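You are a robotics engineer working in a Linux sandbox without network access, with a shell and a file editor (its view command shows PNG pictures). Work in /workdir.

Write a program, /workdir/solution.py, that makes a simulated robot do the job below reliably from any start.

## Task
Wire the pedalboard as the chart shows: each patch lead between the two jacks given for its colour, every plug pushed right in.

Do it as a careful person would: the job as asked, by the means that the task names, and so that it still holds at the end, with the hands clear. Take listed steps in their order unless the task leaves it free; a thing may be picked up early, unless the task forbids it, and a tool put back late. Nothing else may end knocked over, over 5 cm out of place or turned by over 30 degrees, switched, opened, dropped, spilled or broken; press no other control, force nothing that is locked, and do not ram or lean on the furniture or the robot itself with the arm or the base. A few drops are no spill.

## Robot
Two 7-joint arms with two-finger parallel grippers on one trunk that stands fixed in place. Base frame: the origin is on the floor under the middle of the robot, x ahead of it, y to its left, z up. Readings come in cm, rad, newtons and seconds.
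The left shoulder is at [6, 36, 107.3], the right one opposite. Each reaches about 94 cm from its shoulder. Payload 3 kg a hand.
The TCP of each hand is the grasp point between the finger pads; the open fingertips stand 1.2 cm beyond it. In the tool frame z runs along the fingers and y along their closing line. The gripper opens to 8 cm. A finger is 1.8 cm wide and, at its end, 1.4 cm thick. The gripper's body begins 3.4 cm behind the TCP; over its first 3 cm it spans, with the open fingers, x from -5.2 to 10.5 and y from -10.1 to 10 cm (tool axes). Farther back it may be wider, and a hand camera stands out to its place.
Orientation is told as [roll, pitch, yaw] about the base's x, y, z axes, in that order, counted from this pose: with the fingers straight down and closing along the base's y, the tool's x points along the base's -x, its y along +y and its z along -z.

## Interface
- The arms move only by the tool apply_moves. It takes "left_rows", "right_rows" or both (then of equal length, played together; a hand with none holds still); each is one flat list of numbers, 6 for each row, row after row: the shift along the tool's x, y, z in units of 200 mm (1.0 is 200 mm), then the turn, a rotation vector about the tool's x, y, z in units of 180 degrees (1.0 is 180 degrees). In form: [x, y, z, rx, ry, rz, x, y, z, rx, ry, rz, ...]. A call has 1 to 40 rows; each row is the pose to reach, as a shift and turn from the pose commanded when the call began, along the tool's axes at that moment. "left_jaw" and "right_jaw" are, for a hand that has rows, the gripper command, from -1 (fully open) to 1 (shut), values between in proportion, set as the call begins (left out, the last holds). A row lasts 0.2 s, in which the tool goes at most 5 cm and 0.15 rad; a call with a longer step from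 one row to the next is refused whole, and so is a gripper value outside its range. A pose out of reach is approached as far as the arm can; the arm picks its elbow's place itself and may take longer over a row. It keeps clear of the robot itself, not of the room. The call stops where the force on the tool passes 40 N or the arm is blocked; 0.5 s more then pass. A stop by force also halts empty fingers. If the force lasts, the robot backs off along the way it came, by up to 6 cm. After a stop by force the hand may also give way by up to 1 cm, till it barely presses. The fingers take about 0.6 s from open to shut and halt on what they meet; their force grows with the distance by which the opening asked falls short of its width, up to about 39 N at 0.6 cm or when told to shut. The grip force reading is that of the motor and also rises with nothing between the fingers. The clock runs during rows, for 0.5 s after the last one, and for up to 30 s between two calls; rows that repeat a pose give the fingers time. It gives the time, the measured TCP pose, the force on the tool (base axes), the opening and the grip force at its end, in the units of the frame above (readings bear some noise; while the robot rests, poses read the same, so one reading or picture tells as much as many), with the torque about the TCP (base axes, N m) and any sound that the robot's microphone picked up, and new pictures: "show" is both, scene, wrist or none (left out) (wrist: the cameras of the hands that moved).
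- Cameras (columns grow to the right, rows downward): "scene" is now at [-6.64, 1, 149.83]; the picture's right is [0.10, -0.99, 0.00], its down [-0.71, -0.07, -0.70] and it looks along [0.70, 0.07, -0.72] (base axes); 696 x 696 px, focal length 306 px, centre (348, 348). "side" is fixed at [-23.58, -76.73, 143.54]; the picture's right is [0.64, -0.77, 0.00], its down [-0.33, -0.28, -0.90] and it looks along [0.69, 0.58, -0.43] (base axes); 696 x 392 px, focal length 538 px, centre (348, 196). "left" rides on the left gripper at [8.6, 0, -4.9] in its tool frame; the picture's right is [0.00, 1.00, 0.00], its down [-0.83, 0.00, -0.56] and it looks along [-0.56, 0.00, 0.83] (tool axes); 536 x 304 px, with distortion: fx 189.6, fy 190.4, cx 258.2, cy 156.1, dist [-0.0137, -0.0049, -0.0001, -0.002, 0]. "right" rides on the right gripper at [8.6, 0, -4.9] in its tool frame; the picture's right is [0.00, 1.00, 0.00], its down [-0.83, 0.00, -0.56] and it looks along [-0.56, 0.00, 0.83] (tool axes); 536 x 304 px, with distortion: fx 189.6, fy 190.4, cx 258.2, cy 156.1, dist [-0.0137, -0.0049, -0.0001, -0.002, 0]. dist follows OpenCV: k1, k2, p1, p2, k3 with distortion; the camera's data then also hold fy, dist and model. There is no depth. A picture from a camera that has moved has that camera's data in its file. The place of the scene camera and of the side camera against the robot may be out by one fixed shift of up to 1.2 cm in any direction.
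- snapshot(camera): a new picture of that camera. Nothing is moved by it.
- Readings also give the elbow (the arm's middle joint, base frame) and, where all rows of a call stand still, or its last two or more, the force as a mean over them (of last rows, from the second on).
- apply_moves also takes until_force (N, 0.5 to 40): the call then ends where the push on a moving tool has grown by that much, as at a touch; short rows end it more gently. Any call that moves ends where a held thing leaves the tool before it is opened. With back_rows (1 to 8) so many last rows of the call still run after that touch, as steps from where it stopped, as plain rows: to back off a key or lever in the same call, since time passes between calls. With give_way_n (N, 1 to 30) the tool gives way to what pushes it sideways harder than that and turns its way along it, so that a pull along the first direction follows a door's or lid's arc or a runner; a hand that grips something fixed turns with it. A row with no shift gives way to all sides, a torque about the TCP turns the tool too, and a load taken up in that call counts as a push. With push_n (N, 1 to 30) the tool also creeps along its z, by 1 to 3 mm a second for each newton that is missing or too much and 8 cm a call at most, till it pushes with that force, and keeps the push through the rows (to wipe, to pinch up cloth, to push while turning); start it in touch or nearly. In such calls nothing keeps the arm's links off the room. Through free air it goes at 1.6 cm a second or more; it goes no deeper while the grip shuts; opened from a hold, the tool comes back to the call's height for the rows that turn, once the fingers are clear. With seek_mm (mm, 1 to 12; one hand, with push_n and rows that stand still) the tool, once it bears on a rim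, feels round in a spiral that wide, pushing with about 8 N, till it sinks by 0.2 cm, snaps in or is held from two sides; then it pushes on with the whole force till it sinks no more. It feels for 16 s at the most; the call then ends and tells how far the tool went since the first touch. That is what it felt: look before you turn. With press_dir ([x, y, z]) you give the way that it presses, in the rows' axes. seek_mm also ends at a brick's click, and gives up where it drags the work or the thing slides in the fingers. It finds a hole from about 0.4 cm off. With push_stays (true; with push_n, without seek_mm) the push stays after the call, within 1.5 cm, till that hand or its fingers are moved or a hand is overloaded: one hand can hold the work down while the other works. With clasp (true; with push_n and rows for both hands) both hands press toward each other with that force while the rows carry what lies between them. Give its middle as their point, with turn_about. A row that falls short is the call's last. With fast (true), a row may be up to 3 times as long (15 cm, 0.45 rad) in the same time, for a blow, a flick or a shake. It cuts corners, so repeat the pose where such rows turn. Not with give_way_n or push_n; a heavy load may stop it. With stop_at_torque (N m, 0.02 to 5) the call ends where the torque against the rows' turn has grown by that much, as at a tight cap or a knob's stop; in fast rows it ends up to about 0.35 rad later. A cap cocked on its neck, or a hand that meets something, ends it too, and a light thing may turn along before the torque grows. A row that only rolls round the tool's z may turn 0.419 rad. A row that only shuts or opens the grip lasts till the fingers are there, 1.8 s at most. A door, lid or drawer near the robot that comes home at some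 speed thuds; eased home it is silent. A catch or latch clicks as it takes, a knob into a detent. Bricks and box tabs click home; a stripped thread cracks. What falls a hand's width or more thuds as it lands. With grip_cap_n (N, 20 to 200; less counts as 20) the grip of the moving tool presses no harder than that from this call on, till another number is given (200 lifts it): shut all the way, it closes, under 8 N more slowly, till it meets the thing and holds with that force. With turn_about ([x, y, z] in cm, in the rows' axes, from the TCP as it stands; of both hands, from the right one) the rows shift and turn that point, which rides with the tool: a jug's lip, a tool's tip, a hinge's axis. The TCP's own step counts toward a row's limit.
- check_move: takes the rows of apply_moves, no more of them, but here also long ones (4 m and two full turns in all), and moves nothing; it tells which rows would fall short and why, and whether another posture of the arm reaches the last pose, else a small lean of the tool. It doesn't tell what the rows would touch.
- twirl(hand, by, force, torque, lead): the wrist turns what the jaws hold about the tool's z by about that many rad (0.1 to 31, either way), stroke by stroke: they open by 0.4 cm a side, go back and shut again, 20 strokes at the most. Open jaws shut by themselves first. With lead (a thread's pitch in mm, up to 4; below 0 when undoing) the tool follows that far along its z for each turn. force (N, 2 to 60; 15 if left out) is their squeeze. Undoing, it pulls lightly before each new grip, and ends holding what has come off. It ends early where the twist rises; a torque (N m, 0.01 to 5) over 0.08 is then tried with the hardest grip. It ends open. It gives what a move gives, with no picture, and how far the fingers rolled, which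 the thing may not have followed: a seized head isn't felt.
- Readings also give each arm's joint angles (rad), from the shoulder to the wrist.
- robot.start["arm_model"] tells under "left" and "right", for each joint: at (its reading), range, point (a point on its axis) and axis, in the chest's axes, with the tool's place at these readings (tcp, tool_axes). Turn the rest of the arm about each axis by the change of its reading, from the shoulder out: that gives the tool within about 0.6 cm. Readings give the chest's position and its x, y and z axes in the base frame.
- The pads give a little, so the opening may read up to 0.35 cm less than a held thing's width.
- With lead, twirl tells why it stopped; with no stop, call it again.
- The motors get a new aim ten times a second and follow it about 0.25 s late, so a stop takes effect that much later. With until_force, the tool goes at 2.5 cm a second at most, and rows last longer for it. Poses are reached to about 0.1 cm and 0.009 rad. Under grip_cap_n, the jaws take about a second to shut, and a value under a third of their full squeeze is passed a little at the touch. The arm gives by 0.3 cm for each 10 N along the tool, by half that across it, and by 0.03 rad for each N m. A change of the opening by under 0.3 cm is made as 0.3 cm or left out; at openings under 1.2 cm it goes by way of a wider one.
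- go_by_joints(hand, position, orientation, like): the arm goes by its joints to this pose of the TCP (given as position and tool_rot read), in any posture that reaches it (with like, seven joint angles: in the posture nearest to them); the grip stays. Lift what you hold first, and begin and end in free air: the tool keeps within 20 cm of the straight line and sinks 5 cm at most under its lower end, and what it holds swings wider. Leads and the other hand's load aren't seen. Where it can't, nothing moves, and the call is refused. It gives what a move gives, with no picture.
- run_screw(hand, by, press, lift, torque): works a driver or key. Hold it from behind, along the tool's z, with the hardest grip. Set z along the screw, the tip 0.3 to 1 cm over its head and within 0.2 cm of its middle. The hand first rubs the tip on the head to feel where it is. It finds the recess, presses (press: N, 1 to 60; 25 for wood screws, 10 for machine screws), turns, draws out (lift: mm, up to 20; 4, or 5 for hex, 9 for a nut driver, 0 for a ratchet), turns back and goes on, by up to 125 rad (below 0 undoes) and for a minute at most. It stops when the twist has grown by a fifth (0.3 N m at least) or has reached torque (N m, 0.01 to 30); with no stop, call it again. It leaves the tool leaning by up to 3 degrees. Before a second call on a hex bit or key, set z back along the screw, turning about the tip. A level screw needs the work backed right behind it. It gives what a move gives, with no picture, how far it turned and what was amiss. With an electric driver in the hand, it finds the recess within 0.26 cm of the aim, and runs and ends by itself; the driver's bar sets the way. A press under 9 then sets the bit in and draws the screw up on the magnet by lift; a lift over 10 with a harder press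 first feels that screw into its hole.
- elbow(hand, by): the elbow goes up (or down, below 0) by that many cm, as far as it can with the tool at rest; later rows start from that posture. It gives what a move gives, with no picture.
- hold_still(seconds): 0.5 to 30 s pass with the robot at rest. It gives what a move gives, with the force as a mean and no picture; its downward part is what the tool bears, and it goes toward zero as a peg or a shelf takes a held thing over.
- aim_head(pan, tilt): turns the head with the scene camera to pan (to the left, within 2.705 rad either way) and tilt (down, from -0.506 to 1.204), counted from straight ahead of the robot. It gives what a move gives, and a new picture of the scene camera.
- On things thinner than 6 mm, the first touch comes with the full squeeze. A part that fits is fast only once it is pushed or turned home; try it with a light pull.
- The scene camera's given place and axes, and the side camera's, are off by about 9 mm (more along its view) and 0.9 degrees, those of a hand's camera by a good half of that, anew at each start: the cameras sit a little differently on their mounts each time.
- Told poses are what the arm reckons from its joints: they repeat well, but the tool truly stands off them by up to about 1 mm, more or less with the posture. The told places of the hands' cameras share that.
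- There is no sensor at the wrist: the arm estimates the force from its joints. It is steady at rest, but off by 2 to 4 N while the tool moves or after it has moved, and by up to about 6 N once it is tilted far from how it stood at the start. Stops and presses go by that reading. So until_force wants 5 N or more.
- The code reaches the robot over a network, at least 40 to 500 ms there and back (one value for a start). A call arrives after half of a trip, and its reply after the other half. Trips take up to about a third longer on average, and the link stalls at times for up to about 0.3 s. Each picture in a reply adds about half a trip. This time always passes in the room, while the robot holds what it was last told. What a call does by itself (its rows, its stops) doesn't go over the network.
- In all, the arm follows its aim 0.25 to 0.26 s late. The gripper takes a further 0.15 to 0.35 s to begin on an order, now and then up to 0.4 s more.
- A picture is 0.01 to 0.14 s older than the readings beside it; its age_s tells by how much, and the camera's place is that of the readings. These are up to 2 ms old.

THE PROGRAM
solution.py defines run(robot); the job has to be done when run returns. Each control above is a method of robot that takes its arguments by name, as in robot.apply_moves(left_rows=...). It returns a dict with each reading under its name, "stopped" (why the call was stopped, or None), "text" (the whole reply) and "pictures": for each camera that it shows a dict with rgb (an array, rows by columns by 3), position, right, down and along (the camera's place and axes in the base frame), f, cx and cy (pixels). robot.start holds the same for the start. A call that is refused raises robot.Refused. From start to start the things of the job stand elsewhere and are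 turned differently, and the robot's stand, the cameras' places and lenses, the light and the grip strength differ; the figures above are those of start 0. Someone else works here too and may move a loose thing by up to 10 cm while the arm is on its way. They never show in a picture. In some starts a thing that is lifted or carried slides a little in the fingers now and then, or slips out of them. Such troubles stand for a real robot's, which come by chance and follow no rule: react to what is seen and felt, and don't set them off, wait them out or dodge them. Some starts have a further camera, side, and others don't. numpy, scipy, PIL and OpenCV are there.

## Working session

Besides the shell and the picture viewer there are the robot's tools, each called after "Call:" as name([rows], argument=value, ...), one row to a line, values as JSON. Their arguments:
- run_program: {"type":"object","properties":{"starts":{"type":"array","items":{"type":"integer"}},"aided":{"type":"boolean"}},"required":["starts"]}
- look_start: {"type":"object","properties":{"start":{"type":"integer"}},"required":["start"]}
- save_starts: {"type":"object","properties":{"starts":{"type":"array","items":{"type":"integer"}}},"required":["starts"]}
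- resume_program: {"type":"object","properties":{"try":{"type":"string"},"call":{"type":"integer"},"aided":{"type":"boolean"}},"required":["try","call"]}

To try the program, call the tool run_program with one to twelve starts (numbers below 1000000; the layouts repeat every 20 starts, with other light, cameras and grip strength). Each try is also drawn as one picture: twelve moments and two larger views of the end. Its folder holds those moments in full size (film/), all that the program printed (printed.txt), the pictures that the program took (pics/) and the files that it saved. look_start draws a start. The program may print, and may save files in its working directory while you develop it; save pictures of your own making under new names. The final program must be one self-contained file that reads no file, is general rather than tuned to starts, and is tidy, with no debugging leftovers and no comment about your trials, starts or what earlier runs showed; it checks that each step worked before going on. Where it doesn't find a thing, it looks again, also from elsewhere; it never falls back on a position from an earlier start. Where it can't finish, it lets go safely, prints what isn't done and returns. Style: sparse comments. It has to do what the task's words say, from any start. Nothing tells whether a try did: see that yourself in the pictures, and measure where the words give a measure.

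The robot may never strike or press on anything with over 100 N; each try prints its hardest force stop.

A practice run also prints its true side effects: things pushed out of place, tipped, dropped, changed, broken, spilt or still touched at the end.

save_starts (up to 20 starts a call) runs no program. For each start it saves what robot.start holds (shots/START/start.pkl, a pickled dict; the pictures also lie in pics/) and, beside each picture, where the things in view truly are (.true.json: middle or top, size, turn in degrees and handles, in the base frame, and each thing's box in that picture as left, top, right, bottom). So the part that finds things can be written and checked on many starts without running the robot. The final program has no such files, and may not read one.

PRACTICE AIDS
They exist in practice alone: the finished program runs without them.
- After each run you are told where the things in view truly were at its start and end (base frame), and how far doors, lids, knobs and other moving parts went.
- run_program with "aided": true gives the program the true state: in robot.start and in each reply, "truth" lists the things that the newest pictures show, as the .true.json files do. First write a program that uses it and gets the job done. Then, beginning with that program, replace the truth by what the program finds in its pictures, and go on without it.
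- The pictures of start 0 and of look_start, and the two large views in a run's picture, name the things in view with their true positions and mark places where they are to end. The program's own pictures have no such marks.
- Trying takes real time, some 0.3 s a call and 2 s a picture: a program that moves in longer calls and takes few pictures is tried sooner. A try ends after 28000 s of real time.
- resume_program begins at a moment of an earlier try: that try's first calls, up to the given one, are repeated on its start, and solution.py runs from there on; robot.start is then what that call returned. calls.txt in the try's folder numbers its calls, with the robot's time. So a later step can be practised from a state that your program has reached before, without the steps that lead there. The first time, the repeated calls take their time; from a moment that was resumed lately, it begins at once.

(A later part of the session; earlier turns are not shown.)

```bash
cd /workdir; sed -n '7,400p' runs/011_start3/log.txt | grep -v "None left" | cut -c1-150
```

```text
17.3 path [60.01, 21.64, 81.24] None 1.27
== nominal
     19.4 [-5.55  0.03  0.05] [0.0, -0.258, -0.002] [-1.5, -0.2, 0.1] [-0.21, -0.19, 0.22] 1.27 41.7  
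     21.0 [-3.49  0.05 -0.05] [0.002, -0.262, -0.003] [-4.2, -0.6, 1.7] [-0.02, -0.18, 0.28] 1.27 41.7  
     22.1 [-3.16  0.02 -0.07] [0.002, -0.262, -0.001] [-7.9, -0.8, 3.7] [-0.01, 0.0, 0.23] 1.27 41.2  
     23.1 [-2.91  0.03 -0.11] [0.002, -0.256, -0.003] [-8.8, -0.8, 2.3] [-0.06, 0.15, 0.25] 1.27 42.3  
     24.2 [-2.83  0.04 -0.08] [0.003, -0.252, -0.002] [-17.7, 0.7, 4.5] [-0.09, 0.22, 0.3] 1.27 41.9  
     25.3 [-2.69  0.   -0.05] [0.005, -0.252, 0.0] [-23.3, 2.6, 8.3] [-0.11, 0.23, 0.34] 1.27 42.2  
  RESULT nominal False
  STATE [([65.5, 21.7, 80.3], 91)] [([66.5, 33.0, 75.4], -90.0)]
     26.8 [-2.67  0.01 -0.05] [0.003, -0.252, -0.002] [-15.3, 0.6, 6.0] [-0.12, 0.31, 0.32] 1.27 42.2  
     28.9 [-2.67  0.01 -0.05] [0.002, -0.25, 0.0] [-0.9, -0.2, 1.9] [-0.11, 0.07, 0.23] 1.97 0.1  
     31.8 [-5.43 -0.02 -0.12] [0.002, -0.269, 0.0] [1.6, -0.4, -0.8] [0.09, 0.17, 0.2] 0.95 0.0  
     32.9 [-5.06 -0.03 -0.12] [0.002, -0.269, 0.0] [-1.0, 0.0, 0.4] [-0.1, -0.02, 0.25] 0.95 0.1  
     34.0 [-5.02 -0.04 -0.12] [0.003, -0.263, -0.002] [-11.6, 0.3, 2.7] [-0.1, 0.05, 0.27] 0.95 0.1  
     35.0 [-5.   -0.03 -0.12] [0.005, -0.258, -0.003] [-20.3, 0.6, 4.8] [-0.11, 0.11, 0.28] 0.95 0.2  
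  behind False
  STATE [([65.6, 21.7, 80.2], 91)] [([66.6, 33.0, 75.4], -90.0)]
     36.5 [-4.59 -0.02 -0.14] [0.002, -0.272, -0.003] [0.3, -0.1, -0.2] [-0.08, -0.01, 0.32] 2.05 0.0  
     40.9 [-1.6  -0.01 -0.01] [-0.003, -0.263, 0.005] [0.2, -0.5, 1.5] [0.1, 0.03, 0.33] 1.27 42.5  
     42.7 [-6.96  0.07  0.02] [-0.003, -0.263, 0.005] [2.8, 0.0, -0.2] [0.15, 0.19, 0.27] 1.27 42.3  
== plain
     44.9 [-5.66  0.02 -0.21] [-0.003, -0.263, 0.005] [-0.5, -0.3, -0.3] [0.02, -0.07, 0.19] 1.27 41.5  
     46.3 [-3.31  0.07 -0.1 ] [-0.003, -0.263, 0.005] [-0.5, 0.0, -1.3] [-0.07, -0.19, 0.18] 1.27 41.8  
     47.4 [-2.89  0.05 -0.12] [-0.005, -0.263, 0.005] [-1.6, 0.3, 0.2] [-0.15, -0.31, 0.18] 1.27 41.9  
     48.5 [-2.57  0.06 -0.13] [-0.003, -0.263, 0.005] [-1.6, 0.5, -0.3] [-0.19, -0.19, 0.17] 1.27 41.7  
     49.5 [-2.43  0.04 -0.13] [-0.004, -0.259, 0.004] [-8.1, 0.6, 1.8] [-0.16, -0.1, 0.16] 1.27 41.5  
     50.6 [-2.27  0.03 -0.12] [-0.003, -0.256, 0.003] [-13.5, 0.9, 3.4] [-0.16, -0.05, 0.16] 1.27 42.1  
     51.7 [-1.86  0.05 -0.08] [-0.003, -0.256, 0.003] [-11.1, 0.5, 1.7] [-0.23, -0.13, 0.24] 1.27 42.2  
     52.7 [-1.65  0.03 -0.06] [-0.002, -0.253, 0.004] [-14.4, 0.8, 3.5] [-0.18, 0.05, 0.25] 1.27 42.3  
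     53.8 [-1.5   0.03 -0.06] [-0.002, -0.251, 0.004] [-21.9, 1.6, 7.4] [-0.14, 0.03, 0.29] 1.27 42.0  
  RESULT plain False
  STATE [([65.6, 21.7, 80.2], 91)] [([66.6, 33.0, 75.4], -90.0)]
     55.3 [-1.48  0.03 -0.06] [-0.002, -0.251, 0.004] [-12.9, 0.9, 5.1] [-0.15, 0.08, 0.28] 1.27 41.7  
     57.2 [-1.48  0.03 -0.05] [-0.002, -0.25, 0.004] [-1.0, -0.3, -0.1] [-0.16, -0.16, 0.24] 1.97 0.1  
     59.9 [-4.29  0.07 -0.22] [-0.001, -0.277, -0.005] [0.5, 0.5, -0.6] [0.01, -0.09, 0.29] 1.27 20.2  
     61.0 [-4.28  0.06 -0.25] [0.0, -0.271, -0.007] [-11.0, 0.9, 1.9] [0.0, -0.07, 0.31] 1.27 19.7  
     62.1 [-4.04  0.05 -0.27] [0.0, -0.267, -0.007] [-14.7, 0.2, 3.0] [-0.05, -0.08, 0.32] 1.3 20.7  
     63.1 [-3.8   0.05 -0.26] [0.0, -0.265, -0.007] [-16.2, 0.3, 1.5] [-0.17, -0.09, 0.28] 1.32 21.5  
     64.2 [-3.5   0.05 -0.3 ] [0.002, -0.264, -0.007] [-19.2, 0.6, 2.3] [-0.14, -0.11, 0.32] 1.32 21.6  
  behind False
  STATE [([65.7, 21.7, 80.3], 91)] [([66.6, 33.0, 75.4], -90.0)]
     65.7 [-3.13  0.08 -0.2 ] [0.002, -0.272, -0.007] [0.1, 0.8, 0.0] [-0.17, -0.15, 0.26] 2.0 0.1  
     69.5 [-1.65 -0.01  0.  ] [0.0, -0.263, 0.002] [-1.3, 0.3, 0.5] [-0.2, -0.26, 0.3] 1.27 42.3  
     71.4 [-7.06  0.06  0.05] [0.0, -0.265, 0.002] [3.1, -0.4, 0.3] [0.23, 0.24, 0.25] 1.27 41.9  
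== cap
     73.7 [-6.03  0.05 -0.19] [0.002, -0.258, -0.003] [0.4, -0.6, 0.3] [0.01, -0.08, 0.28] 1.3 22.3  
     74.8 [-5.48  0.04 -0.18] [0.002, -0.26, -0.003] [0.4, -0.8, 0.4] [-0.07, -0.06, 0.3] 1.3 21.6  
     76.2 [-3.32  0.09 -0.13] [0.0, -0.26, -0.005] [-0.7, -0.7, 0.0] [0.01, -0.2, 0.22] 1.3 22.3  
     77.3 [-2.95  0.06 -0.15] [0.0, -0.26, -0.003] [0.3, 0.2, 1.4] [-0.1, -0.15, 0.21] 1.3 22.4  
     78.4 [-2.59  0.05 -0.16] [0.002, -0.258, -0.003] [-0.5, -0.1, -0.6] [-0.05, -0.17, 0.19] 1.3 22.2  
     79.4 [-2.52  0.06 -0.12] [0.001, -0.255, -0.003] [-7.8, 0.1, 2.1] [-0.01, -0.07, 0.21] 1.3 21.7  
     81.0 [-2.29  0.05 -0.1 ] [-0.005, -0.255, -0.003] [-13.2, -0.3, 2.3] [0.04, -0.11, 0.19] 1.3 19.5  
     82.0 [-1.84  0.03 -0.07] [-0.005, -0.257, -0.003] [-12.7, 0.2, 4.0] [0.01, -0.05, 0.15] 1.32 20.3  
     83.1 [-1.59  0.04 -0.06] [-0.005, -0.257, -0.003] [-12.9, 1.3, 4.3] [-0.14, -0.01, 0.16] 1.3 19.9  
     84.2 [-1.21  0.02 -0.08] [-0.004, -0.255, -0.005] [-14.7, 0.9, 4.7] [-0.05, 0.06, 0.22] 1.32 20.2  
  RESULT cap None
  STATE [([65.6, 21.7, 80.2], 91)] [([66.7, 33.0, 75.4], -90.0)]
     85.7 [-1.21  0.02 -0.07] [-0.007, -0.26, -0.003] [-4.2, -1.5, 1.3] [-0.07, 0.0, 0.19] 1.32 20.0  
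     87.8 [-1.21  0.02 -0.07] [-0.007, -0.262, -0.003] [-0.7, 0.1, -0.9] [-0.05, -0.08, 0.22] 2.0 0.1  
     90.9 [-4.36  0.05 -0.19] [0.002, -0.262, 0.004] [1.3, 1.1, 0.2] [-0.01, 0.12, 0.28] 1.27 16.2  
     92.6 [-4.33  0.02 -0.2 ] [0.004, -0.253, 0.002] [-10.0, 1.3, 2.8] [0.02, 0.16, 0.27] 1.27 21.2  
     93.6 [-4.11 -0.02 -0.23] [0.003, -0.25, 0.002] [-15.0, 1.8, 3.6] [-0.15, 0.16, 0.29] 1.27 21.2  
     95.2 [-3.76 -0.01 -0.2 ] [0.007, -0.248, 0.002] [-15.8, 1.7, 0.9] [-0.15, 0.1, 0.28] 1.3 19.8  
     96.3 [-3.48 -0.03 -0.22] [0.007, -0.246, 0.0] [-18.5, 1.2, 1.7] [-0.12, 0.04, 0.31] 1.32 20.3  
     97.3 [-3.2  -0.01 -0.26] [0.009, -0.246, 0.0] [-20.1, 1.5, 1.4] [-0.04, 0.08, 0.33] 1.32 20.1  
  behind False
  STATE [([65.9, 21.7, 80.3], 91)] [([66.7, 33.0, 75.4], -90.0)]
     98.9 [-2.78  0.09 -0.16] [0.009, -0.263, 0.0] [0.0, 0.0, 0.7] [0.12, 0.08, 0.37] 2.0 0.0  
     102.8 [-1.61  0.03 -0.02] [0.003, -0.265, 0.002] [-0.4, 0.3, 0.9] [0.06, -0.01, 0.21] 1.27 41.9  
     104.7 [-7.04  0.05  0.02] [0.004, -0.267, 0.0] [1.1, -0.2, -0.3] [0.12, 0.06, 0.3] 1.27 42.1  
== giveway
     106.8 [-5.53  0.11 -0.18] [-0.007, -0.258, 0.004] [-0.8, -0.2, 0.2] [-0.15, -0.23, 0.3] 1.27 42.2  
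     108.3 [-3.35  0.02 -0.13] [-0.007, -0.258, 0.004] [-2.2, 0.2, 1.4] [-0.16, -0.31, 0.27] 1.27 42.1  
     109.4 [-3.   -0.01 -0.11] [-0.007, -0.258, 0.004] [-1.6, 0.3, 1.9] [-0.18, -0.29, 0.24] 1.27 41.8  
     110.4 [-2.61  0.   -0.18] [-0.007, -0.258, 0.004] [-1.0, -0.2, 3.0] [-0.1, -0.21, 0.22] 1.27 42.1  
     111.5 [-2.52  0.01 -0.16] [-0.005, -0.251, 0.0] [-5.1, 0.0, 3.3] [-0.1, -0.1, 0.2] 1.27 41.7  
     112.6 [-2.35  0.01 -0.15] [-0.003, -0.25, 0.0] [-11.3, 0.8, 4.5] [-0.15, -0.1, 0.18] 1.27 41.7  
     113.6 [-2.   -0.03 -0.11] [-0.002, -0.257, -0.002] [-12.7, 0.9, 3.8] [-0.19, -0.11, 0.14] 1.27 41.9  
     114.7 [-1.69 -0.02 -0.07] [-0.002, -0.255, -0.002] [-15.4, 0.1, 4.8] [-0.07, 0.02, 0.16] 1.27 42.2  
     115.8 [-1.53  0.   -0.05] [-0.003, -0.269, -0.004] [-19.5, 0.6, 3.4] [-0.05, 0.08, 0.19] 1.27 41.8  
  RESULT giveway False
  STATE [([65.9, 21.6, 80.2], 91)] [([66.7, 33.0, 75.4], -90.0)]
     117.3 [-1.52  0.   -0.05] [-0.005, -0.272, -0.002] [-11.2, -0.3, 0.7] [-0.05, 0.04, 0.16] 1.27 42.1  
     119.6 [-1.52  0.   -0.04] [-0.005, -0.27, -0.003] [-0.8, -0.2, 0.0] [-0.05, -0.17, 0.18] 1.97 0.0  
     122.5 [-4.41  0.05  0.  ] [0.002, -0.272, 0.005] [2.1, 0.0, -0.6] [0.09, 0.16, 0.16] 1.27 20.2  
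     123.6 [-4.39  0.04 -0.01] [0.004, -0.265, 0.004] [-8.9, 0.4, 2.4] [0.11, 0.22, 0.14] 1.27 20.7  
     124.6 [-4.1   0.   -0.09] [0.004, -0.264, 0.004] [-12.8, 0.6, 3.2] [0.02, 0.07, 0.08] 1.27 20.9  
     125.7 [-3.78  0.   -0.15] [0.003, -0.262, 0.003] [-14.4, 0.3, 1.8] [-0.07, 0.03, 0.08] 1.27 20.6  
     126.8 [-3.58 -0.02 -0.17] [0.003, -0.26, 0.003] [-17.4, 1.5, 2.8] [-0.17, 0.01, 0.13] 1.3 20.4  
     127.8 [-3.25 -0.05 -0.17] [0.005, -0.258, 0.004] [-19.5, 1.4, 3.4] [-0.13, 0.06, 0.16] 1.32 21.3  
  behind False
  STATE [([66.0, 21.6, 80.3], 91)] [([66.8, 33.0, 75.4], -90.0)]
     129.3 [-2.87  0.03 -0.03] [0.001, -0.271, 0.004] [0.3, -0.6, -0.1] [-0.01, 0.04, 0.26] 2.0 0.0  
     133.3 [-1.62  0.    0.02] [-0.003, -0.263, 0.002] [-1.3, 2.6, 0.1] [0.03, -0.21, 0.21] 1.27 41.3  
     135.2 [-7.02 -0.01  0.01] [-0.004, -0.263, -0.004] [2.6, -0.2, 0.5] [0.13, 0.22, 0.35] 1.27 42.1  
== dither
     137.3 [-5.65  0.08 -0.16] [0.0, -0.262, 0.003] [-0.5, -0.2, 0.4] [-0.12, -0.03, 0.29] 1.27 42.0  
     138.7 [-3.33  0.05 -0.14] [0.0, -0.262, 0.002] [-2.2, -1.3, 0.2] [-0.04, 0.0, 0.2] 1.27 42.1  
     140.4 [-2.91  0.02 -0.11] [0.003, -0.266, 0.004] [0.3, -1.7, -0.2] [-0.09, 0.15, 0.42] 1.27 42.3  
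     142.1 [-2.58  0.04 -0.14] [0.002, -0.26, -0.003] [-1.8, -1.7, 0.0] [-0.25, -0.06, 0.22] 1.27 41.8  
     143.8 [-2.44  0.03 -0.1 ] [0.003, -0.258, 0.002] [-8.0, -1.6, 2.3] [-0.02, 0.0, 0.32] 1.27 41.7  
     145.4 [-2.24  0.04 -0.11] [0.003, -0.257, 0.0] [-13.0, 0.0, 3.9] [-0.1, 0.1, 0.23] 1.27 42.3  
     147.1 [-1.82  0.02 -0.06] [0.004, -0.26, -0.002] [-11.6, 1.0, 5.7] [-0.12, 0.11, 0.16] 1.27 42.5  
     148.8 [-1.58  0.02 -0.02] [0.003, -0.255, 0.002] [-13.8, -0.2, 4.8] [-0.09, 0.09, 0.28] 1.27 41.9  
     150.4 [-1.41  0.01 -0.04] [0.005, -0.256, 0.0] [-18.0, -0.6, 5.8] [-0.01, 0.11, 0.32] 1.27 41.8  
  RESULT dither None
  STATE [([66.1, 21.7, 80.3], 91)] [([66.8, 33.0, 75.4], -90.0)]
     152.0 [-1.4   0.01 -0.04] [0.004, -0.258, 0.0] [-9.1, -1.0, 4.0] [-0.02, 0.15, 0.3] 1.27 41.9  
     154.5 [-1.39  0.01 -0.04] [0.004, -0.258, 0.0] [0.2, -0.6, -0.3] [-0.01, -0.02, 0.27] 1.97 0.0  
     157.4 [-4.3   0.03 -0.2 ] [-0.005, -0.267, 0.002] [2.4, -1.0, 1.5] [0.12, 0.24, 0.23] 1.27 20.5  
     158.5 [-4.29  0.01 -0.22] [-0.004, -0.262, 0.0] [-8.7, -0.8, 4.5] [0.11, 0.29, 0.22] 1.27 20.7  
     159.5 [-4.08  0.03 -0.29] [-0.004, -0.26, 0.0] [-12.7, -0.6, 4.8] [0.03, 0.2, 0.28] 1.27 20.1  
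     160.6 [-3.76  0.04 -0.28] [-0.003, -0.258, 0.0] [-14.5, -0.7, 2.8] [-0.05, 0.22, 0.28] 1.3 21.2  
     161.7 [-3.43  0.03 -0.26] [-0.003, -0.258, 0.0] [-16.0, 0.5, 4.7] [-0.15, 0.19, 0.25] 1.32 21.9  
     162.7 [-3.11  0.01 -0.33] [-0.004, -0.256, 0.0] [-19.1, 0.1, 3.6] [-0.09, 0.08, 0.33] 1.32 22.8  
  behind False
  STATE [([66.1, 21.7, 80.3], 91)] [([66.9, 33.0, 75.4], -90.0)]
     164.3 [-2.78  0.06 -0.17] [-0.002, -0.265, 0.0] [0.1, -0.5, 0.8] [-0.03, 0.0, 0.3] 2.0 0.1  
     168.1 [-1.63  0.04  0.06] [-0.002, -0.257, 0.002] [0.0, -1.5, 1.8] [0.09, -0.15, 0.4] 1.27 42.1  
     169.9 [-7.07  0.    0.03] [-0.002, -0.257, 0.0] [1.9, 0.8, 0.4] [0.01, 0.19, 0.31] 1.27 42.3  
== regrip
     172.1 [-5.6   0.13 -0.18] [0.007, -0.265, -0.002] [-1.5, -0.1, -0.4] [-0.1, -0.18, 0.3] 1.27 42.4  
     173.5 [-3.37  0.04 -0.09] [0.005, -0.267, -0.002] [-2.3, 0.2, 0.9] [-0.09, -0.1, 0.22] 1.27 42.1  
     174.7 [-2.92  0.02 -0.06] [0.005, -0.269, -0.002] [-0.7, 0.6, 2.8] [-0.13, -0.07, 0.29] 1.27 42.2  
     175.8 [-2.61  0.03 -0.08] [0.007, -0.267, -0.004] [-2.3, 0.9, 3.2] [-0.17, -0.11, 0.26] 1.27 42.4  
     176.9 [-2.54  0.01 -0.08] [0.009, -0.262, -0.003] [-8.1, 0.6, 3.4] [-0.18, 0.0, 0.28] 1.27 42.5  
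     178.1 [-2.54  0.05 -0.17] [-0.002, -0.262, -0.002] [0.2, 1.6, 0.5] [-0.19, 0.1, 0.22] 1.76 0.1  
     180.0 [-2.55  0.05 -0.16] [-0.002, -0.262, 0.0] [0.1, 1.6, 0.5] [-0.21, 0.09, 0.24] 1.27 42.1  
     181.1 [-2.44  0.04 -0.12] [0.0, -0.258, 0.0] [-7.6, 2.0, 2.4] [-0.22, 0.06, 0.25] 1.27 42.3  
     182.3 [-2.29  0.03 -0.12] [0.002, -0.257, 0.0] [-14.4, 2.8, 3.7] [-0.27, 0.13, 0.29] 1.24 41.9  
     183.4 [-1.76  0.02 -0.1 ] [0.002, -0.257, 0.0] [-10.7, 1.7, 1.4] [-0.19, 0.03, 0.29] 1.24 42.1  
     184.5 [-1.71  0.02 -0.09] [0.004, -0.253, 0.0] [-18.2, 2.2, 3.9] [-0.2, 0.09, 0.3] 1.24 41.7  
     185.5 [-1.52  0.   -0.07] [0.004, -0.25, 0.0] [-22.8, 2.2, 4.9] [-0.17, 0.07, 0.29] 1.24 41.5  
  RESULT regrip False
  STATE [([66.2, 21.7, 80.3], 91)] [([66.9, 33.0, 75.4], -90.0)]
     187.0 [-1.5   0.   -0.07] [0.004, -0.251, 0.0] [-16.0, 2.0, 4.7] [-0.16, 0.13, 0.29] 1.24 42.5  
     189.1 [-1.5   0.   -0.07] [0.003, -0.248, 0.0] [-1.7, 1.0, -0.8] [-0.2, -0.15, 0.19] 1.94 0.1  
     192.1 [-4.27  0.   -0.16] [0.002, -0.276, 0.002] [2.6, 0.3, -0.4] [-0.05, 0.23, 0.31] 1.24 21.0  
     193.1 [-4.26 -0.01 -0.16] [0.003, -0.271, 0.002] [-8.7, 0.8, 2.3] [-0.05, 0.28, 0.34] 1.24 20.9  
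     194.2 [-4.02  0.   -0.2 ] [0.004, -0.267, 0.002] [-12.5, 0.8, 2.9] [-0.14, 0.15, 0.39] 1.22 20.2  
     195.3 [-3.66  0.   -0.23] [0.004, -0.267, 0.002] [-15.1, 0.9, 4.2] [-0.23, 0.05, 0.34] 1.27 21.5  
     196.3 [-3.35  0.   -0.25] [0.004, -0.267, 0.0] [-16.5, 1.0, 4.6] [-0.2, 0.04, 0.3] 1.27 22.0  
     197.4 [-3.11 -0.02 -0.24] [0.005, -0.265, 0.0] [-18.1, 1.5, 3.3] [-0.24, 0.05, 0.27] 1.27 22.0  
     198.5 [-2.78  0.   -0.25] [0.005, -0.263, 0.002] [-19.1, 1.6, 3.3] [-0.23, 0.07, 0.25] 1.27 22.3  
  behind False
  STATE [([66.3, 21.7, 80.3], 91)] [([67.0, 33.0, 75.4], -90.0)]
     200.0 [-2.39  0.08 -0.19] [-0.004, -0.281, 0.003] [1.8, 0.0, 1.1] [-0.07, 0.18, 0.31] 1.97 0.0  
     204.0 [-1.66  0.01 -0.06] [-0.002, -0.258, 0.0] [-0.3, 0.6, 1.4] [-0.28, 0.01, 0.4] 1.27 41.8  
     205.9 [-7.06  0.02  0.01] [-0.001, -0.26, -0.003] [1.5, -0.6, 0.6] [-0.04, 0.11, 0.24] 1.27 41.5  
== behind
     208.0 [-5.52  0.08 -0.19] [-0.001, -0.26, -0.003] [-0.3, 0.1, 0.4] [-0.29, -0.08, 0.34] 1.27 42.6  
     209.5 [-3.35  0.07 -0.15] [-0.001, -0.26, -0.003] [-2.2, 0.5, 0.2] [-0.22, -0.1, 0.17] 1.27 42.4  
     210.7 [-2.91  0.07 -0.07] [-0.001, -0.262, -0.005] [-1.6, -0.8, 1.1] [-0.2, -0.2, 0.1] 1.27 41.9  
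     211.7 [-2.67  0.04 -0.11] [-0.004, -0.262, 0.0] [-1.1, -3.4, 1.4] [-0.09, -0.08, 0.13] 1.27 42.0  
     213.4 [-2.6   0.04 -0.12] [-0.002, -0.262, 0.002] [0.0, -0.6, 1.0] [-0.11, 0.07, 0.19] 1.97 0.0  
     216.3 [-5.85  0.03 -0.11] [-0.002, -0.262, 0.002] [1.2, 0.3, 0.1] [-0.07, 0.12, 0.09] 0.92 0.0  
     217.4 [-5.49  0.   -0.09] [-0.002, -0.262, 0.002] [-1.1, -0.1, 0.5] [-0.21, 0.09, 0.13] 0.92 0.1  
     218.5 [-5.42 -0.02 -0.16] [0.0, -0.256, -0.002] [-7.7, -0.4, 0.1] [-0.29, 0.18, 0.07] 0.92 0.6  
     219.5 [-5.39 -0.03 -0.16] [0.004, -0.251, -0.007] [-18.6, 1.5, 3.0] [-0.23, 0.23, 0.07] 0.92 0.1  
     220.6 [-4.59 -0.19 -0.02] [-0.001, -0.26, -0.005] [-7.5, -3.6, 3.7] [-0.15, 0.15, 0.22] 0.95 1.9  
     221.7 [-4.56 -0.19 -0.04] [0.0, -0.256, -0.007] [-14.9, -3.1, 6.4] [-0.18, 0.26, 0.17] 0.95 1.4  
     223.4 [-3.92 -0.15  0.17] [-0.002, -0.259, -0.009] [-10.6, -1.7, 4.8] [-0.22, 0.04, 0.07] 1.0 1.3  
     224.4 [-3.88 -0.15  0.17] [-0.002, -0.254, -0.012] [-20.9, -1.1, 8.9] [-0.23, 0.1, 0.05] 1.0 1.4  
  RESULT behind False
  STATE [([66.7, 21.3, 80.1], 93)] [([67.3, 32.9, 75.4], -89.0)]
     226.0 [-3.88 -0.15  0.17] [-0.004, -0.258, -0.01] [-12.3, -2.1, 6.9] [-0.23, 0.07, 0.07] 1.0 1.3  
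     228.6 [-3.92 -0.14  0.22] [-0.004, -0.258, -0.01] [-0.1, 0.5, 0.6] [-0.13, 0.03, 0.15] 1.97 0.2  
     231.2 [-6.19  0.11 -0.42] [0.005, -0.269, 0.005] [2.2, -1.2, -0.2] [0.08, 0.11, 0.22] 0.97 0.2  
     232.2 [-5.81  0.12 -0.41] [0.005, -0.267, 0.005] [-1.1, -2.1, -0.6] [-0.06, 0.06, 0.27] 0.97 0.7  
     233.3 [-5.48  0.14 -0.39] [0.005, -0.269, 0.005] [-1.4, -1.2, 0.5] [-0.14, 0.0, 0.26] 1.0 1.6  
     234.4 [-5.16  0.1  -0.44] [0.005, -0.267, 0.005] [-2.1, -1.1, 0.9] [-0.21, -0.05, 0.31] 1.0 1.3  
     235.4 [-4.79  0.11 -0.47] [0.005, -0.267, 0.005] [-2.4, -1.5, 0.4] [-0.21, -0.01, 0.26] 1.0 1.3  
     236.5 [-4.46  0.12 -0.44] [0.005, -0.267, 0.004] [-2.5, -1.2, 0.8] [-0.3, -0.08, 0.14] 1.0 1.4  
     237.8 [-4.14 -0.07 -0.38] [0.002, -0.27, 0.003] [0.3, -0.8, -0.3] [-0.23, 0.06, 0.27] 0.97 1.1  stopped in row 2 (left hand): the force on the to
  behind False
  STATE [([66.5, 21.5, 80.1], 94)] [([67.3, 32.9, 75.4], -89.0)]
     239.3 [-4.37 -0.03 -0.41] [0.002, -0.27, 0.003] [1.5, 0.0, -0.1] [-0.06, 0.19, 0.33] 1.97 0.1  
     243.3 [-1.71 -0.12  0.02] [0.0, -0.263, -0.009] [0.3, -3.4, 1.8] [0.05, 0.09, 0.15] 1.24 41.5  
     245.2 [-7.02 -0.04 -0.05] [0.0, -0.262, -0.005] [2.0, 0.1, 0.3] [0.08, 0.11, 0.33] 1.27 42.0  
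== seek
     247.3 [-5.64  0.11 -0.21] [0.0, -0.262, -0.005] [-0.7, 0.6, 0.1] [-0.17, -0.13, 0.35] 1.27 41.5  
     248.4 [-4.92  0.05 -0.14] [0.0, -0.262, -0.005] [-0.8, 0.0, -0.6] [-0.13, -0.07, 0.28] 1.27 42.1  
     254.9 [-0.53 -0.23 -0.1 ] [-0.004, -0.234, 0.019] [-0.6, -0.6, 0.3] [-0.11, 0.0, 0.14] 1.27 42.1  stopped in row 2 (left hand): it sank and bears
clock: 254.9
left_position: [66.47, 21.47, 81.04]
left_tool_rot: [-0.004, -0.234, 0.019]
left_wrist_force: [-0.6, -0.6, 0.3]
left_mean force: [-5.11, -0.61, 0.28]
left_moment: [-0.11, 0.0, 0.14]
left_grip_width: 1.27
left_gripper_force: 42.1
left_joint angles: [0.143, 0.571, 0.073, 2.084, -0.328, 0.272, 0.527]
left_elbow: [29.68, 32.01, 129.4]
right_position: [45.06, -54.92, 105.0]
right_tool_rot:
  RESULT seek False
  STATE [([67.5, 21.4, 80.3], 90)] [([67.4, 32.9, 75.4], -89.0)]
     256.4 [-0.54 -0.23 -0.1 ] [-0.004, -0.236, 0.021] [8.4, -0.8, 0.1] [-0.13, 0.0, 0.13] 1.27 41.9  
     258.4 [-0.54 -0.23 -0.11] [-0.003, -0.237, 0.021] [-0.3, 0.5, 0.1] [-0.11, -0.01, 0.1] 1.97 0.0  
     261.4 [-4.01 -0.07 -0.12] [-0.006, -0.262, -0.005] [1.1, -2.2, -0.1] [-0.01, 0.2, 0.22] 0.97 1.3  
     262.4 [-3.74 -0.1  -0.13] [-0.005, -0.26, -0.006] [-3.2, -2.6, 0.2] [-0.06, 0.09, 0.16] 1.0 1.6  
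     263.5 [-3.32 -0.13 -0.09] [-0.005, -0.262, -0.006] [-3.3, -2.8, 0.3] [-0.16, -0.02, 0.09] 1.0 1.5  
     264.6 [-3.12 -0.15 -0.13] [-0.005, -0.26, -0.007] [-7.3, -3.5, 2.0] [-0.18, -0.02, 0.09] 1.03 2.5  
     265.6 [-3.07 -0.19 -0.18] [-0.003, -0.253, -0.007] [-16.9, -2.1, 2.7] [-0.15, 0.04, 0.11] 1.03 2.9  
     266.7 [-2.55 -0.23 -0.15] [-0.003, -0.25, -0.005] [-9.9, -5.3, 0.3] [-0.13, -0.07, 0.17] 1.05 4.4  
     267.8 [-2.52 -0.26 -0.19] [-0.002, -0.248, -0.005] [-19.4, -3.3, 3.7] [-0.11, -0.04, 0.17] 1.05 3.9  
  behind False
  STATE [([68.0, 21.3, 80.3], 91)] [([67.4, 32.9, 75.4], -89.0)]
     269.3 [-2.44  0.02 -0.22] [-0.002, -0.25, -0.009] [-9.9, -2.1, 2.1] [0.12, -0.12, 0.15] 2.05 0.4  
     273.3 [-1.29 -0.33  0.21] [-0.003, -0.274, 0.003] [0.8, -6.9, -0.4] [-0.24, -0.08, 0.27] 1.27 41.8  
     275.1 [-6.65 -0.02  0.22] [0.002, -0.274, 0.005] [2.9, -0.2, 0.5] [0.16, 0.04, 0.21] 1.24 41.9  
```

```bash
cd /workdir; cat > dev/prof.py <<'EOF'
import sys,re
for l in open(sys.argv[1]):
    if l.startswith('     '):
        v=re.findall(r'\[([^\]]*)\]',l);p=[float(x) for x in v[0].split()];f=eval('['+v[2]+']');m=eval('['+v[3]+']')
        if abs(f[0])>2.5: print(f"({p[0]:.2f},{p[1]:.2f},{p[2]:.2f}|{-f[0]:.0f},{f[1]:.0f},{f[2]:.0f}|{m[1]:.2f}){'SNAP' if 'snap' in l else ''}",end=' ')
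    elif l.startswith('==') or 'RESULT' in l or 'STATE' in l or l.startswith('  behind'): print('\n'+l.rstrip(),end=' ')
EOF
for s in 13 14; do python dev/prof.py runs/011_start$s/log.txt; done; cat runs/009_start3/printed.txt
```

```text
== nominal (-3.49,-0.02,0.01|6,-0,0|0.00) (-3.13,-0.02,0.02|6,-0,0|-0.11) (-2.84,-0.03,0.03|9,-1,0|-0.13) (-2.74,-0.04,0.02|15,0,2|-0.06) (-2.61,-0.05,0.03|21,1,3|-0.05) 
  RESULT nominal False 
  STATE [([65.7, 21.7, 80.3], 90)] [([66.5, 33.0, 75.4], -90.0)] (-2.60,-0.05,0.02|13,0,1|0.01) (-4.91,0.03,-0.12|8,0,0|-0.03) (-4.89,0.03,-0.12|17,1,2|0.04) (-4.77,-0.02,-0.13|24,3,4|0.18) 
  behind False 
  STATE [([65.8, 21.7, 80.3], 91)] [([66.5, 33.0, 75.4], -90.0)] (-7.04,-0.04,-0.01|-4,1,-1|0.43) 
== plain (-3.05,-0.01,-0.11|4,0,1|-0.04) (-2.86,-0.02,-0.09|11,-1,1|0.00) (-2.52,-0.02,-0.06|9,-1,1|-0.06) (-2.26,-0.02,-0.05|13,-1,3|0.00) (-2.16,-0.03,-0.05|22,1,7|-0.04) 
  RESULT plain False 
  STATE [([65.4, 21.7, 80.2], 91)] [([66.5, 33.0, 75.4], -90.0)] (-2.15,-0.03,-0.05|13,-0,4|0.03) (-4.96,0.01,-0.18|9,2,2|0.28) (-4.67,0.01,-0.23|12,2,2|0.12) (-4.37,0.01,-0.24|13,1,2|0.16) (-4.09,0.02,-0.27|15,1,2|0.16) (-3.79,0.01,-0.30|16,1,2|0.19) (-3.48,0.00,-0.33|17,1,-0|0.12) (-3.19,-0.04,-0.32|20,2,2|0.14) 
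  behind False 
  STATE [([65.8, 21.7, 80.3], 91)] [([66.5, 33.0, 75.4], -90.0)] 
== cap (-2.65,0.00,-0.07|4,-3,-1|-0.08) (-2.49,-0.03,-0.12|10,-2,1|-0.01) (-2.18,-0.03,-0.12|9,-1,1|0.13) (-1.86,-0.02,-0.08|12,-1,1|0.10) (-1.70,-0.04,-0.09|17,-0,2|0.23) (-1.49,-0.04,-0.12|19,0,2|0.19) 
  RESULT cap False 
  STATE [([65.7, 21.7, 80.3], 91)] [([66.5, 33.0, 75.4], -90.0)] (-1.47,-0.03,-0.12|12,-1,1|0.20) (-4.33,0.00,-0.08|-3,-3,-1|0.27) (-4.32,0.00,-0.07|8,-2,2|0.30) (-4.04,0.00,-0.13|12,-3,2|0.14) (-3.83,0.00,-0.17|15,-3,1|0.12) (-3.54,-0.01,-0.16|18,-3,1|0.18) (-3.27,-0.02,-0.23|21,-2,3|0.20) 
  behind False 
  STATE [([65.7, 21.7, 80.3], 91)] [([66.6, 33.0, 75.4], -90.0)] 
== giveway (-2.52,-0.03,-0.10|8,-1,2|0.07) (-2.37,-0.04,-0.09|12,-0,4|0.19) (-1.92,-0.07,-0.07|10,0,4|0.08) (-1.76,-0.06,-0.07|14,2,2|0.13) (-1.55,-0.06,-0.03|20,2,0|0.08) 
  RESULT giveway False 
  STATE [([65.8, 21.7, 80.3], 91)] [([66.6, 33.0, 75.4], -90.0)] (-1.55,-0.06,-0.02|11,-0,-0|0.02) (-4.34,-0.02,0.01|10,1,2|0.29) (-4.08,-0.03,-0.05|12,-1,1|0.13) (-3.79,-0.01,-0.10|15,-1,2|0.14) (-3.58,-0.03,-0.12|17,0,1|0.14) (-3.28,-0.04,-0.14|20,-0,2|0.21) 
  behind False 
  STATE [([65.8, 21.7, 80.3], 91)] [([66.6, 33.0, 75.4], -90.0)] 
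== dither (-2.62,-0.01,-0.12|3,-3,0|-0.01) (-2.46,-0.03,-0.10|7,-2,1|0.14) (-2.19,-0.03,-0.10|11,-4,3|-0.06) (-1.77,-0.04,-0.11|8,-3,2|0.11) (-1.60,-0.04,-0.08|13,-3,3|0.11) (-1.49,-0.05,-0.10|21,-0,5|0.09) 
  RESULT dither False 
  STATE [([65.8, 21.7, 80.3], 91)] [([66.6, 33.0, 75.4], -90.0)] (-1.48,-0.05,-0.10|12,-2,3|0.14) (-4.29,0.04,-0.10|10,-2,2|0.23) (-4.01,0.01,-0.17|12,-3,2|0.06) (-3.78,0.02,-0.18|16,-2,4|0.11) (-3.50,0.01,-0.21|19,-1,2|0.00) (-3.27,-0.01,-0.27|23,-2,1|-0.07) 
  behind False 
  STATE [([65.9, 21.7, 80.3], 91)] [([66.6, 33.0, 75.4], -90.0)] 
== regrip (-2.51,-0.02,-0.15|7,0,-0|0.17) (-2.42,0.00,-0.13|6,0,-0|0.01) (-2.19,0.00,-0.15|8,0,-0|0.14) (-1.82,0.00,-0.17|10,0,1|0.06) (-1.73,-0.01,-0.13|18,1,4|0.12) (-1.55,-0.03,-0.13|23,2,5|0.13) 
  RESULT regrip False 
  STATE [([65.9, 21.7, 80.3], 91)] [([66.6, 33.0, 75.4], -90.0)] (-1.54,-0.04,-0.13|14,1,3|0.19) (-4.30,-0.02,-0.14|10,-1,2|0.27) (-4.09,-0.02,-0.18|14,-2,2|0.06) (-3.76,-0.01,-0.20|15,0,2|0.21) (-3.45,-0.01,-0.20|19,0,1|0.00) (-3.13,-0.02,-0.22|20,-0,1|0.03) 
  behind False 
  STATE [([65.9, 21.7, 80.3], 91)] [([66.6, 33.0, 75.4], -90.0)] (-1.63,0.01,0.05|-3,-1,1|0.18) (-7.01,0.00,0.00|-3,1,-0|0.25) 
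== behind (-5.56,-0.02,-0.05|5,-1,-1|0.05) (-5.31,-0.06,-0.07|8,0,1|0.16) (-4.94,-0.02,-0.08|10,1,0|-0.09) (-4.89,-0.04,-0.08|18,2,3|-0.01) (-4.66,-0.07,-0.04|22,1,4|-0.01) 
  RESULT behind False 
  STATE [([65.9, 21.7, 80.2], 91)] [([66.6, 33.0, 75.4], -90.0)] (-4.65,-0.06,-0.03|17,-0,2|-0.05) (-4.67,-0.01,-0.15|10,-0,1|0.00) (-4.65,-0.01,-0.17|22,1,4|0.08) 
  behind False 
  STATE [([65.9, 21.7, 80.3], 91)] [([66.6, 33.0, 75.4], -90.0)] 
== seek (-1.66,-0.01,0.02|3,-1,-0|-0.23) 
  RESULT seek False 
  STATE [([65.9, 21.7, 80.3], 90)] [([66.6, 33.0, 75.4], -90.0)] (-1.75,-0.03,0.02|-5,-1,-1|-0.13) (-4.74,-0.02,-0.15|8,0,0|0.04) (-4.67,-0.07,-0.16|16,0,0|0.07) (-4.50,-0.08,-0.18|23,2,4|0.04) 
  behind False 
  STATE [([66.1, 21.6, 80.2], 91)] [([66.6, 33.0, 75.4], -90.0)] 
== nominal (-3.33,0.00,0.00|4,1,0|-0.01) (-3.01,-0.01,0.01|4,0,0|0.17) (-2.76,0.02,0.00|8,2,1|0.08) (-2.51,-0.03,0.01|9,3,2|0.00) (-2.19,-0.02,0.01|9,3,3|0.15) (-1.83,-0.02,0.02|10,2,2|0.16) (-1.62,-0.02,0.02|14,4,3|0.02)SNAP 
  RESULT nominal True 
  STATE [([66.7, 21.7, 80.3], 90)] [([66.5, 33.0, 75.4], -90.0)] 
== plain (-3.50,0.00,-0.18|6,0,1|0.20) (-3.16,0.00,-0.15|8,0,2|0.05) (-2.95,0.01,-0.12|12,2,3|0.10) (-2.68,-0.01,-0.10|14,2,4|0.24) (-2.34,-0.01,-0.08|15,1,4|0.14) (-2.03,-0.02,-0.09|16,2,6|0.16) (-1.66,-0.01,-0.09|16,3,4|0.18)SNAP 
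  RESULT plain True 
  STATE [([66.6, 21.7, 80.3], 91)] [([66.5, 33.0, 75.4], -90.0)] 
== cap (-3.59,0.02,-0.16|6,1,0|0.28) (-3.17,0.02,-0.13|9,2,2|0.08) (-2.85,-0.02,-0.09|9,1,4|0.16) (-2.69,-0.04,-0.08|13,1,4|0.13) (-2.45,-0.03,-0.06|17,1,5|0.13) (-2.06,-0.03,-0.09|16,0,4|0.08) (-1.70,-0.02,-0.12|16,1,5|0.07) (-1.30,-0.03,-0.11|12,-1,2|0.21)SNAP 
  RESULT cap True 
  STATE [([66.7, 21.7, 80.3], 91)] [([66.5, 33.0, 75.4], -90.0)] 
== giveway (-3.50,0.00,-0.13|9,0,2|0.01) (-3.21,-0.01,-0.08|10,1,2|-0.03) (-2.84,-0.01,-0.04|12,2,3|0.17) (-2.69,-0.01,0.00|16,1,4|0.35) (-2.34,0.00,0.04|15,1,1|0.16) (-1.93,-0.02,0.01|12,0,1|0.20) (-1.64,-0.01,0.02|14,-1,0|0.20)SNAP 
  RESULT giveway True 
  STATE [([66.6, 21.7, 80.3], 91)] [([66.5, 33.0, 75.4], -90.0)] (-1.72,-0.03,0.06|3,-1,1|-0.10) 
== dither (-3.51,0.00,-0.08|10,1,3|0.01) (-3.16,-0.03,-0.04|10,0,3|0.10) (-2.83,-0.03,0.01|10,1,3|0.08) (-2.59,-0.03,0.04|13,-1,4|0.10) (-2.30,-0.03,0.03|11,1,5|0.31) (-1.88,0.00,0.02|12,1,4|0.07) (-1.61,-0.03,0.06|13,2,6|0.33)SNAP 
  RESULT dither True 
  STATE [([66.8, 21.7, 80.3], 90)] [([66.5, 33.0, 75.4], -90.0)] 
== regrip (-3.49,0.03,-0.13|6,-1,-0|0.20) (-3.20,0.01,-0.13|8,-1,1|0.03) (-2.92,0.01,-0.10|11,0,2|0.24) (-2.72,-0.02,-0.07|14,1,2|0.15) (-2.57,0.01,-0.05|11,-0,2|-0.14) (-2.36,-0.01,-0.06|14,-1,2|0.18) (-2.04,-0.01,-0.07|16,2,2|0.11) (-1.70,-0.03,-0.07|16,-0,2|0.06) (-1.52,-0.02,-0.04|21,-1,3|0.20)SNAP 
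  RESULT regrip True 
  STATE [([66.8, 21.7, 80.3], 91)] [([66.6, 33.0, 75.4], -90.0)] 
== behind (-3.53,0.01,-0.17|9,2,1|-0.04) (-3.20,0.02,-0.13|8,2,1|-0.05) (-2.95,0.01,-0.07|12,2,2|0.19) (-5.00,0.06,-0.23|9,-0,0|0.20) (-4.80,0.04,-0.25|12,1,-0|0.14) (-4.43,0.03,-0.26|14,1,1|0.04) (-4.01,0.07,-0.26|10,-1,-1|0.04) (-3.74,0.06,-0.27|12,-0,0|0.38)SNAP 
  RESULT behind True 
  STATE [([66.8, 21.7, 80.3], 91)] [([66.6, 33.0, 75.4], -90.0)] 
== seek (-4.92,0.10,-0.11|3,0,-0|-0.10) 
  RESULT seek True 
  STATE [([66.8, 21.7, 80.3], 90)] [([66.6, 33.0, 75.4], -90.0)] (-1.69,0.02,-0.02|3,-0,-1|-0.12) [64.69 50.27 81.15] [('red', [73.7, -10.8, 76.6], -90.0, 90), ('red', [73.7, -14.2, 76.6], -90.0, 90), ('yellow', [63.2, 15.3, 76.7], 27.0, 93), ('yellow', [65.9, 50.2, 80.3], -90.0, 91), ('blue', [73.7, -25.2, 76.6], -90.0, 90), ('blue', [73.7, -28.7, 76.6], -90.0, 90), ('green', [73.7, -3.6, 76.6], -90.0, 90), ('green', [73.7, -7.0, 76.6], -90.0, 90), ('white', [73.7, -18.0, 76.6], -90.0, 90), ('white', [73.7, -21.4, 76.6], -90.0, 90)]
0 [64.69, 50.27, 81.16] [0.003, -0.253, 0.002] [-12.0, 1.0, 3.5] [-0.14, -0.03, 0.26] None None
1 [65.06, 50.35, 81.17] [0.001, -0.25, -0.002] [-21.4, 0.0, 5.4] [-0.15, 0.08, 0.28] None None
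2 [65.87, 50.43, 81.17] [0.005, -0.254, -0.007] [-12.5, 3.4, 3.5] [-0.08, 0.02, 0.09] None None
3 [66.5, 50.52, 81.17] [0.005, -0.255, -0.012] [-11.7, 5.2, 3.3] [-0.08, 0.0, 0.0] None None
4 [66.55, 50.52, 81.17] [0.003, -0.253, -0.01] [-22.8, 4.1, 5.8] [-0.09, -0.08, 0.01] None None
5 [67.05, 50.57, 81.18] [0.005, -0.253, -0.016] [-21.4, 5.4, 5.1] [-0.02, -0.11, -0.16] None None
6 [67.68, 50.66, 81.16] [0.007, -0.255, -0.021] [-11.5, 7.5, 2.9] [-0.06, 0.05, -0.37] None None
7 [67.8, 50.67, 81.16] [0.006, -0.251, -0.017] [-19.2, 7.6, 2.6] [-0.1, 0.01, -0.31] None None
8 [68.37, 50.7, 81.22] [0.007, -0.248, -0.022] [-15.1, 8.1, 2.4] [-0.07, 0.22, -0.48] None None
[('red', [73.7, -10.8, 76.6], -90.0, 90), ('red', [73.7, -14.2, 76.6], -90.0, 90), ('yellow', [63.5, 15.4, 76.6], 27.0, 90), ('yellow', [69.5, 50.6, 80.3], -94.0, 90), ('blue', [73.7, -25.2, 76.6], -90.0, 90), ('blue', [73.7, -28.7, 76.6], -90.0, 90), ('green', [73.7, -3.6, 76.6], -90.0, 90), ('green', [73.7, -7.0, 76.6], -90.0, 90), ('white', [73.7, -18.0, 76.6], -90.0, 90), ('white', [73.7, -21.4, 76.6], -90.0, 90)]
55.186195611953735
```

```bash
cd /workdir; for r in 005_start3 006_start3; do echo == $r; cut -c1-260 runs/$r/printed.txt | tail -45; done; cat dev/e4.py
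```

```text
== 005_start3
21.6 None left [72.5  -3.58 80.  ] -> [72.46, -3.54, 79.97] [0.0, -0.262, 0.0] F [1.1, 0.6, 0.7] w 2.13 0.1 None {}
23.3 plug left [72.5  -3.58 77.4 ] -> [72.53, -3.58, 77.41] [0.0, -0.262, 0.0] F [1.1, -0.1, 1.4] w 2.13 0.0 None {}
25.5 grip left 0 -> [72.53, -3.57, 77.42] F [1.2, -0.2, 1.4] w 1.27 42.2 None
27.0 lift left [70.  -3.6 85. ] -> [69.95, -3.65, 85.02] [0.002, -0.262, 0.0] F [1.1, -0.6, -1.1] w 1.27 41.8 None {}
[('green', [71.2, -3.7, 84.2], -90.0, 90), ('green', [73.7, -7.2, 76.6], -90.0, 90)]
28.9 None left [60.  -3.6 85. ] -> [59.98, -3.55, 84.98] [0.002, -0.262, 0.0] F [2.4, 0.3, 0.1] w 1.27 42.1 None {}
31.4 carry left [60 12 83] -> [59.99, 11.97, 82.95] [0.0, -0.262, 0.0] F [1.0, -1.2, 0.1] w 1.27 42.0 None {}
[('red', [73.7, -10.8, 76.6], -90.0, 90), ('red', [73.7, -14.2, 76.6], -90.0, 90), ('yellow', [73.7, 3.6, 76.6], -90.0, 90), ('yellow', [73.7, 0.2, 76.6], -90.0, 90), ('blue', [73.7, -25.2, 76.6], -90.0, 90), ('blue', [73.7, -28.6, 76.6], -90.0, 90), ('green',
34.1 carry left [60.  25.3 82. ] -> [59.98, 25.31, 81.95] [-0.007, -0.261, 0.003] F [1.4, -1.3, 0.2] w 1.27 42.1 None {}
[('red', [73.7, -10.8, 76.6], -90.0, 90), ('red', [73.7, -14.2, 76.6], -90.0, 90), ('yellow', [73.9, 3.5, 76.6], -95.0, 90), ('yellow', [73.6, 0.0, 76.6], -99.0, 90), ('blue', [73.7, -25.2, 76.6], -90.0, 90), ('blue', [73.7, -28.6, 76.6], -90.0, 90), ('green',
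35.4 pre left [61.5 25.3 80.8] -> [61.53, 25.3, 80.81] [0.002, -0.264, 0.0] F [0.7, -0.2, -0.6] w 1.27 41.9 None {}
== 006_start3
36.7 None left [61.9  25.36 81.15] -> [61.85, 25.36, 81.09] [0.002, -0.264, 0.0] F [-0.1, -0.9, -1.5] w 1.27 42.2 None {}
0 [62.14, 25.39, 81.1] [0.002, -0.262, 0.0] [-0.4, -0.4, -0.4] [-0.12, -0.16, 0.16] 1.27 None [] [] [('green', [63.4, 25.3, 80.3], -90.0, 90)]
1 [62.46, 25.39, 81.09] [0.002, -0.262, 0.0] [-0.6, -0.3, 0.0] [-0.17, -0.16, 0.2] 1.27 None [] [] [('green', [63.7, 25.3, 80.3], -90.0, 90)]
2 [62.71, 25.38, 81.1] [0.002, -0.262, 0.0] [-0.6, -0.2, -0.5] [-0.23, -0.12, 0.16] 1.27 None [] [] [('green', [63.9, 25.3, 80.3], -90.0, 90)]
3 [63.06, 25.39, 81.09] [0.002, -0.264, 0.0] [-0.8, -0.6, -0.7] [-0.15, -0.15, 0.21] 1.27 None [] [] [('green', [64.3, 25.3, 80.3], -90.0, 90)]
4 [63.34, 25.34, 81.11] [0.002, -0.264, 0.0] [-0.7, -1.3, -0.4] [-0.08, -0.17, 0.26] 1.27 None [] [] [('green', [64.6, 25.3, 80.3], -90.0, 90)]
5 [63.55, 25.36, 81.12] [0.002, -0.262, 0.0] [-3.7, -1.3, -0.1] [-0.16, -0.16, 0.29] 1.27 None [] [] [('green', [64.8, 25.3, 80.3], -90.0, 90)]
6 [63.81, 25.36, 81.1] [0.002, -0.262, 0.0] [-4.0, -1.2, 0.8] [-0.16, -0.16, 0.26] 1.27 None [] [] [('green', [65.0, 25.3, 80.3], -90.0, 90)]
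7 [64.13, 25.35, 81.1] [0.002, -0.262, 0.0] [-2.9, -1.0, 1.5] [-0.14, -0.07, 0.23] 1.27 None [] [] [('green', [65.4, 25.3, 80.3], -90.0, 90)]
8 [64.31, 25.34, 81.13] [0.002, -0.26, 0.0] [-8.1, -0.6, 2.1] [-0.13, -0.15, 0.27] 1.27 None [] [] [('green', [65.5, 25.3, 80.3], -90.0, 90)]
9 [64.49, 25.37, 81.14] [0.002, -0.258, 0.0] [-12.6, -0.5, 3.3] [-0.14, -0.23, 0.28] 1.27 None [] [] [('green', [65.7, 25.3, 80.3], -90.0, 90)]
10 [64.74, 25.36, 81.12] [0.002, -0.258, -0.002] [-12.6, -0.2, 3.1] [-0.19, -0.19, 0.21] 1.27 None [] [] [('green', [66.0, 25.3, 80.3], -90.0, 90)]
11 [65.08, 25.36, 81.12] [0.002, -0.258, -0.002] [-12.0, -0.5, 3.0] [-0.11, -0.13, 0.23] 1.27 None [] [] [('green', [66.3, 25.3, 80.3], -90.0, 90)]
12 [65.33, 25.36, 81.12] [0.002, -0.257, -0.002] [-12.9, -0.6, 3.3] [-0.12, -0.2, 0.27] 1.27 None ['heard'] [] [('green', [66.6, 25.3, 80.3], -90.0, 90)]
13 [65.43, 25.35, 81.13] [0.002, -0.255, 0.0] [-19.9, -0.4, 4.8] [-0.15, -0.26, 0.29] 1.27 None [] [] [('green', [66.7, 25.3, 80.3], -90.0, 90)]
[('red', [73.7, -10.8, 76.6], -90.0, 90), ('red', [73.7, -14.2, 76.6], -90.0, 90), ('yellow', [73.9, 3.5, 76.6], -95.0, 90), ('yellow', [73.6, 0.0, 76.6], -99.0, 90), ('blue', [73.7, -25.2, 76.6], -90.0, 90), ('blue', [73.7, -28.6, 76.6], -90.0, 90), ('green',
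54.7 grip left 2.1 -> [65.43, 25.36, 81.13] F [-1.0, -0.2, -0.2] w 2.05 0.0 None
55.9 None left [64.43 25.36 86.13] -> [65.02, 25.35, 86.06] [0.003, -0.264, -0.002] F [1.1, -0.8, -1.0] w 2.05 0.0 None {}
[('red', [73.7, -10.8, 76.6], -90.0, 90), ('red', [73.7, -14.2, 76.6], -90.0, 90), ('yellow', [73.9, 3.5, 76.6], -95.0, 90), ('yellow', [73.6, 0.0, 76.6], -99.0, 90), ('blue', [73.7, -25.2, 76.6], -90.0, 90), ('blue', [73.7, -28.6, 76.6], -90.0, 90), ('green',
57.3 None left [59.43 25.36 93.13] -> [59.43, 25.34, 93.1] [0.003, -0.264, 0.0] F [2.2, 0.6, -1.4] w 2.05 0.0 None {}
def run(robot):
    b=Bot(robot)
    try:
        b.move('left',[61.9,25.36,81.15],ori(15),hold=2,show='wrist')
        p,R=b.pose('left')
        for k in range(14):
            rows=[float(v) for v in np.r_[R.T@[0.3,0,0]/20,0,0,0]]
            r=b.take(robot.apply_moves(left_rows=rows*2,show='wrist' if k%4==3 else 'none'))
            print(k,r['left_position'],r['left_tool_rot'],r['left_wrist_force'],r['left_moment'],r['left_grip_width'],r['stopped'],[k for k in r if 'sound' in k or 'hear' in k],[l for l in r['text'].split('\n') if 'click' in l or 'sound' in l],plugs(r)[6:7])
            if r['stopped'] or r['left_wrist_force'][0]<-30: break
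        r=b.snap('left');print(plugs(r))
        b.grip('left',2.1,show='wrist')
        p,R=b.pose('left')
        r=b.move('left',p+[-1,0,5],show='both');print(plugs(r))
        b.move('left',p+[-6,0,12],show='wrist')
        b.snap('side')
    finally:
        b.save()
```

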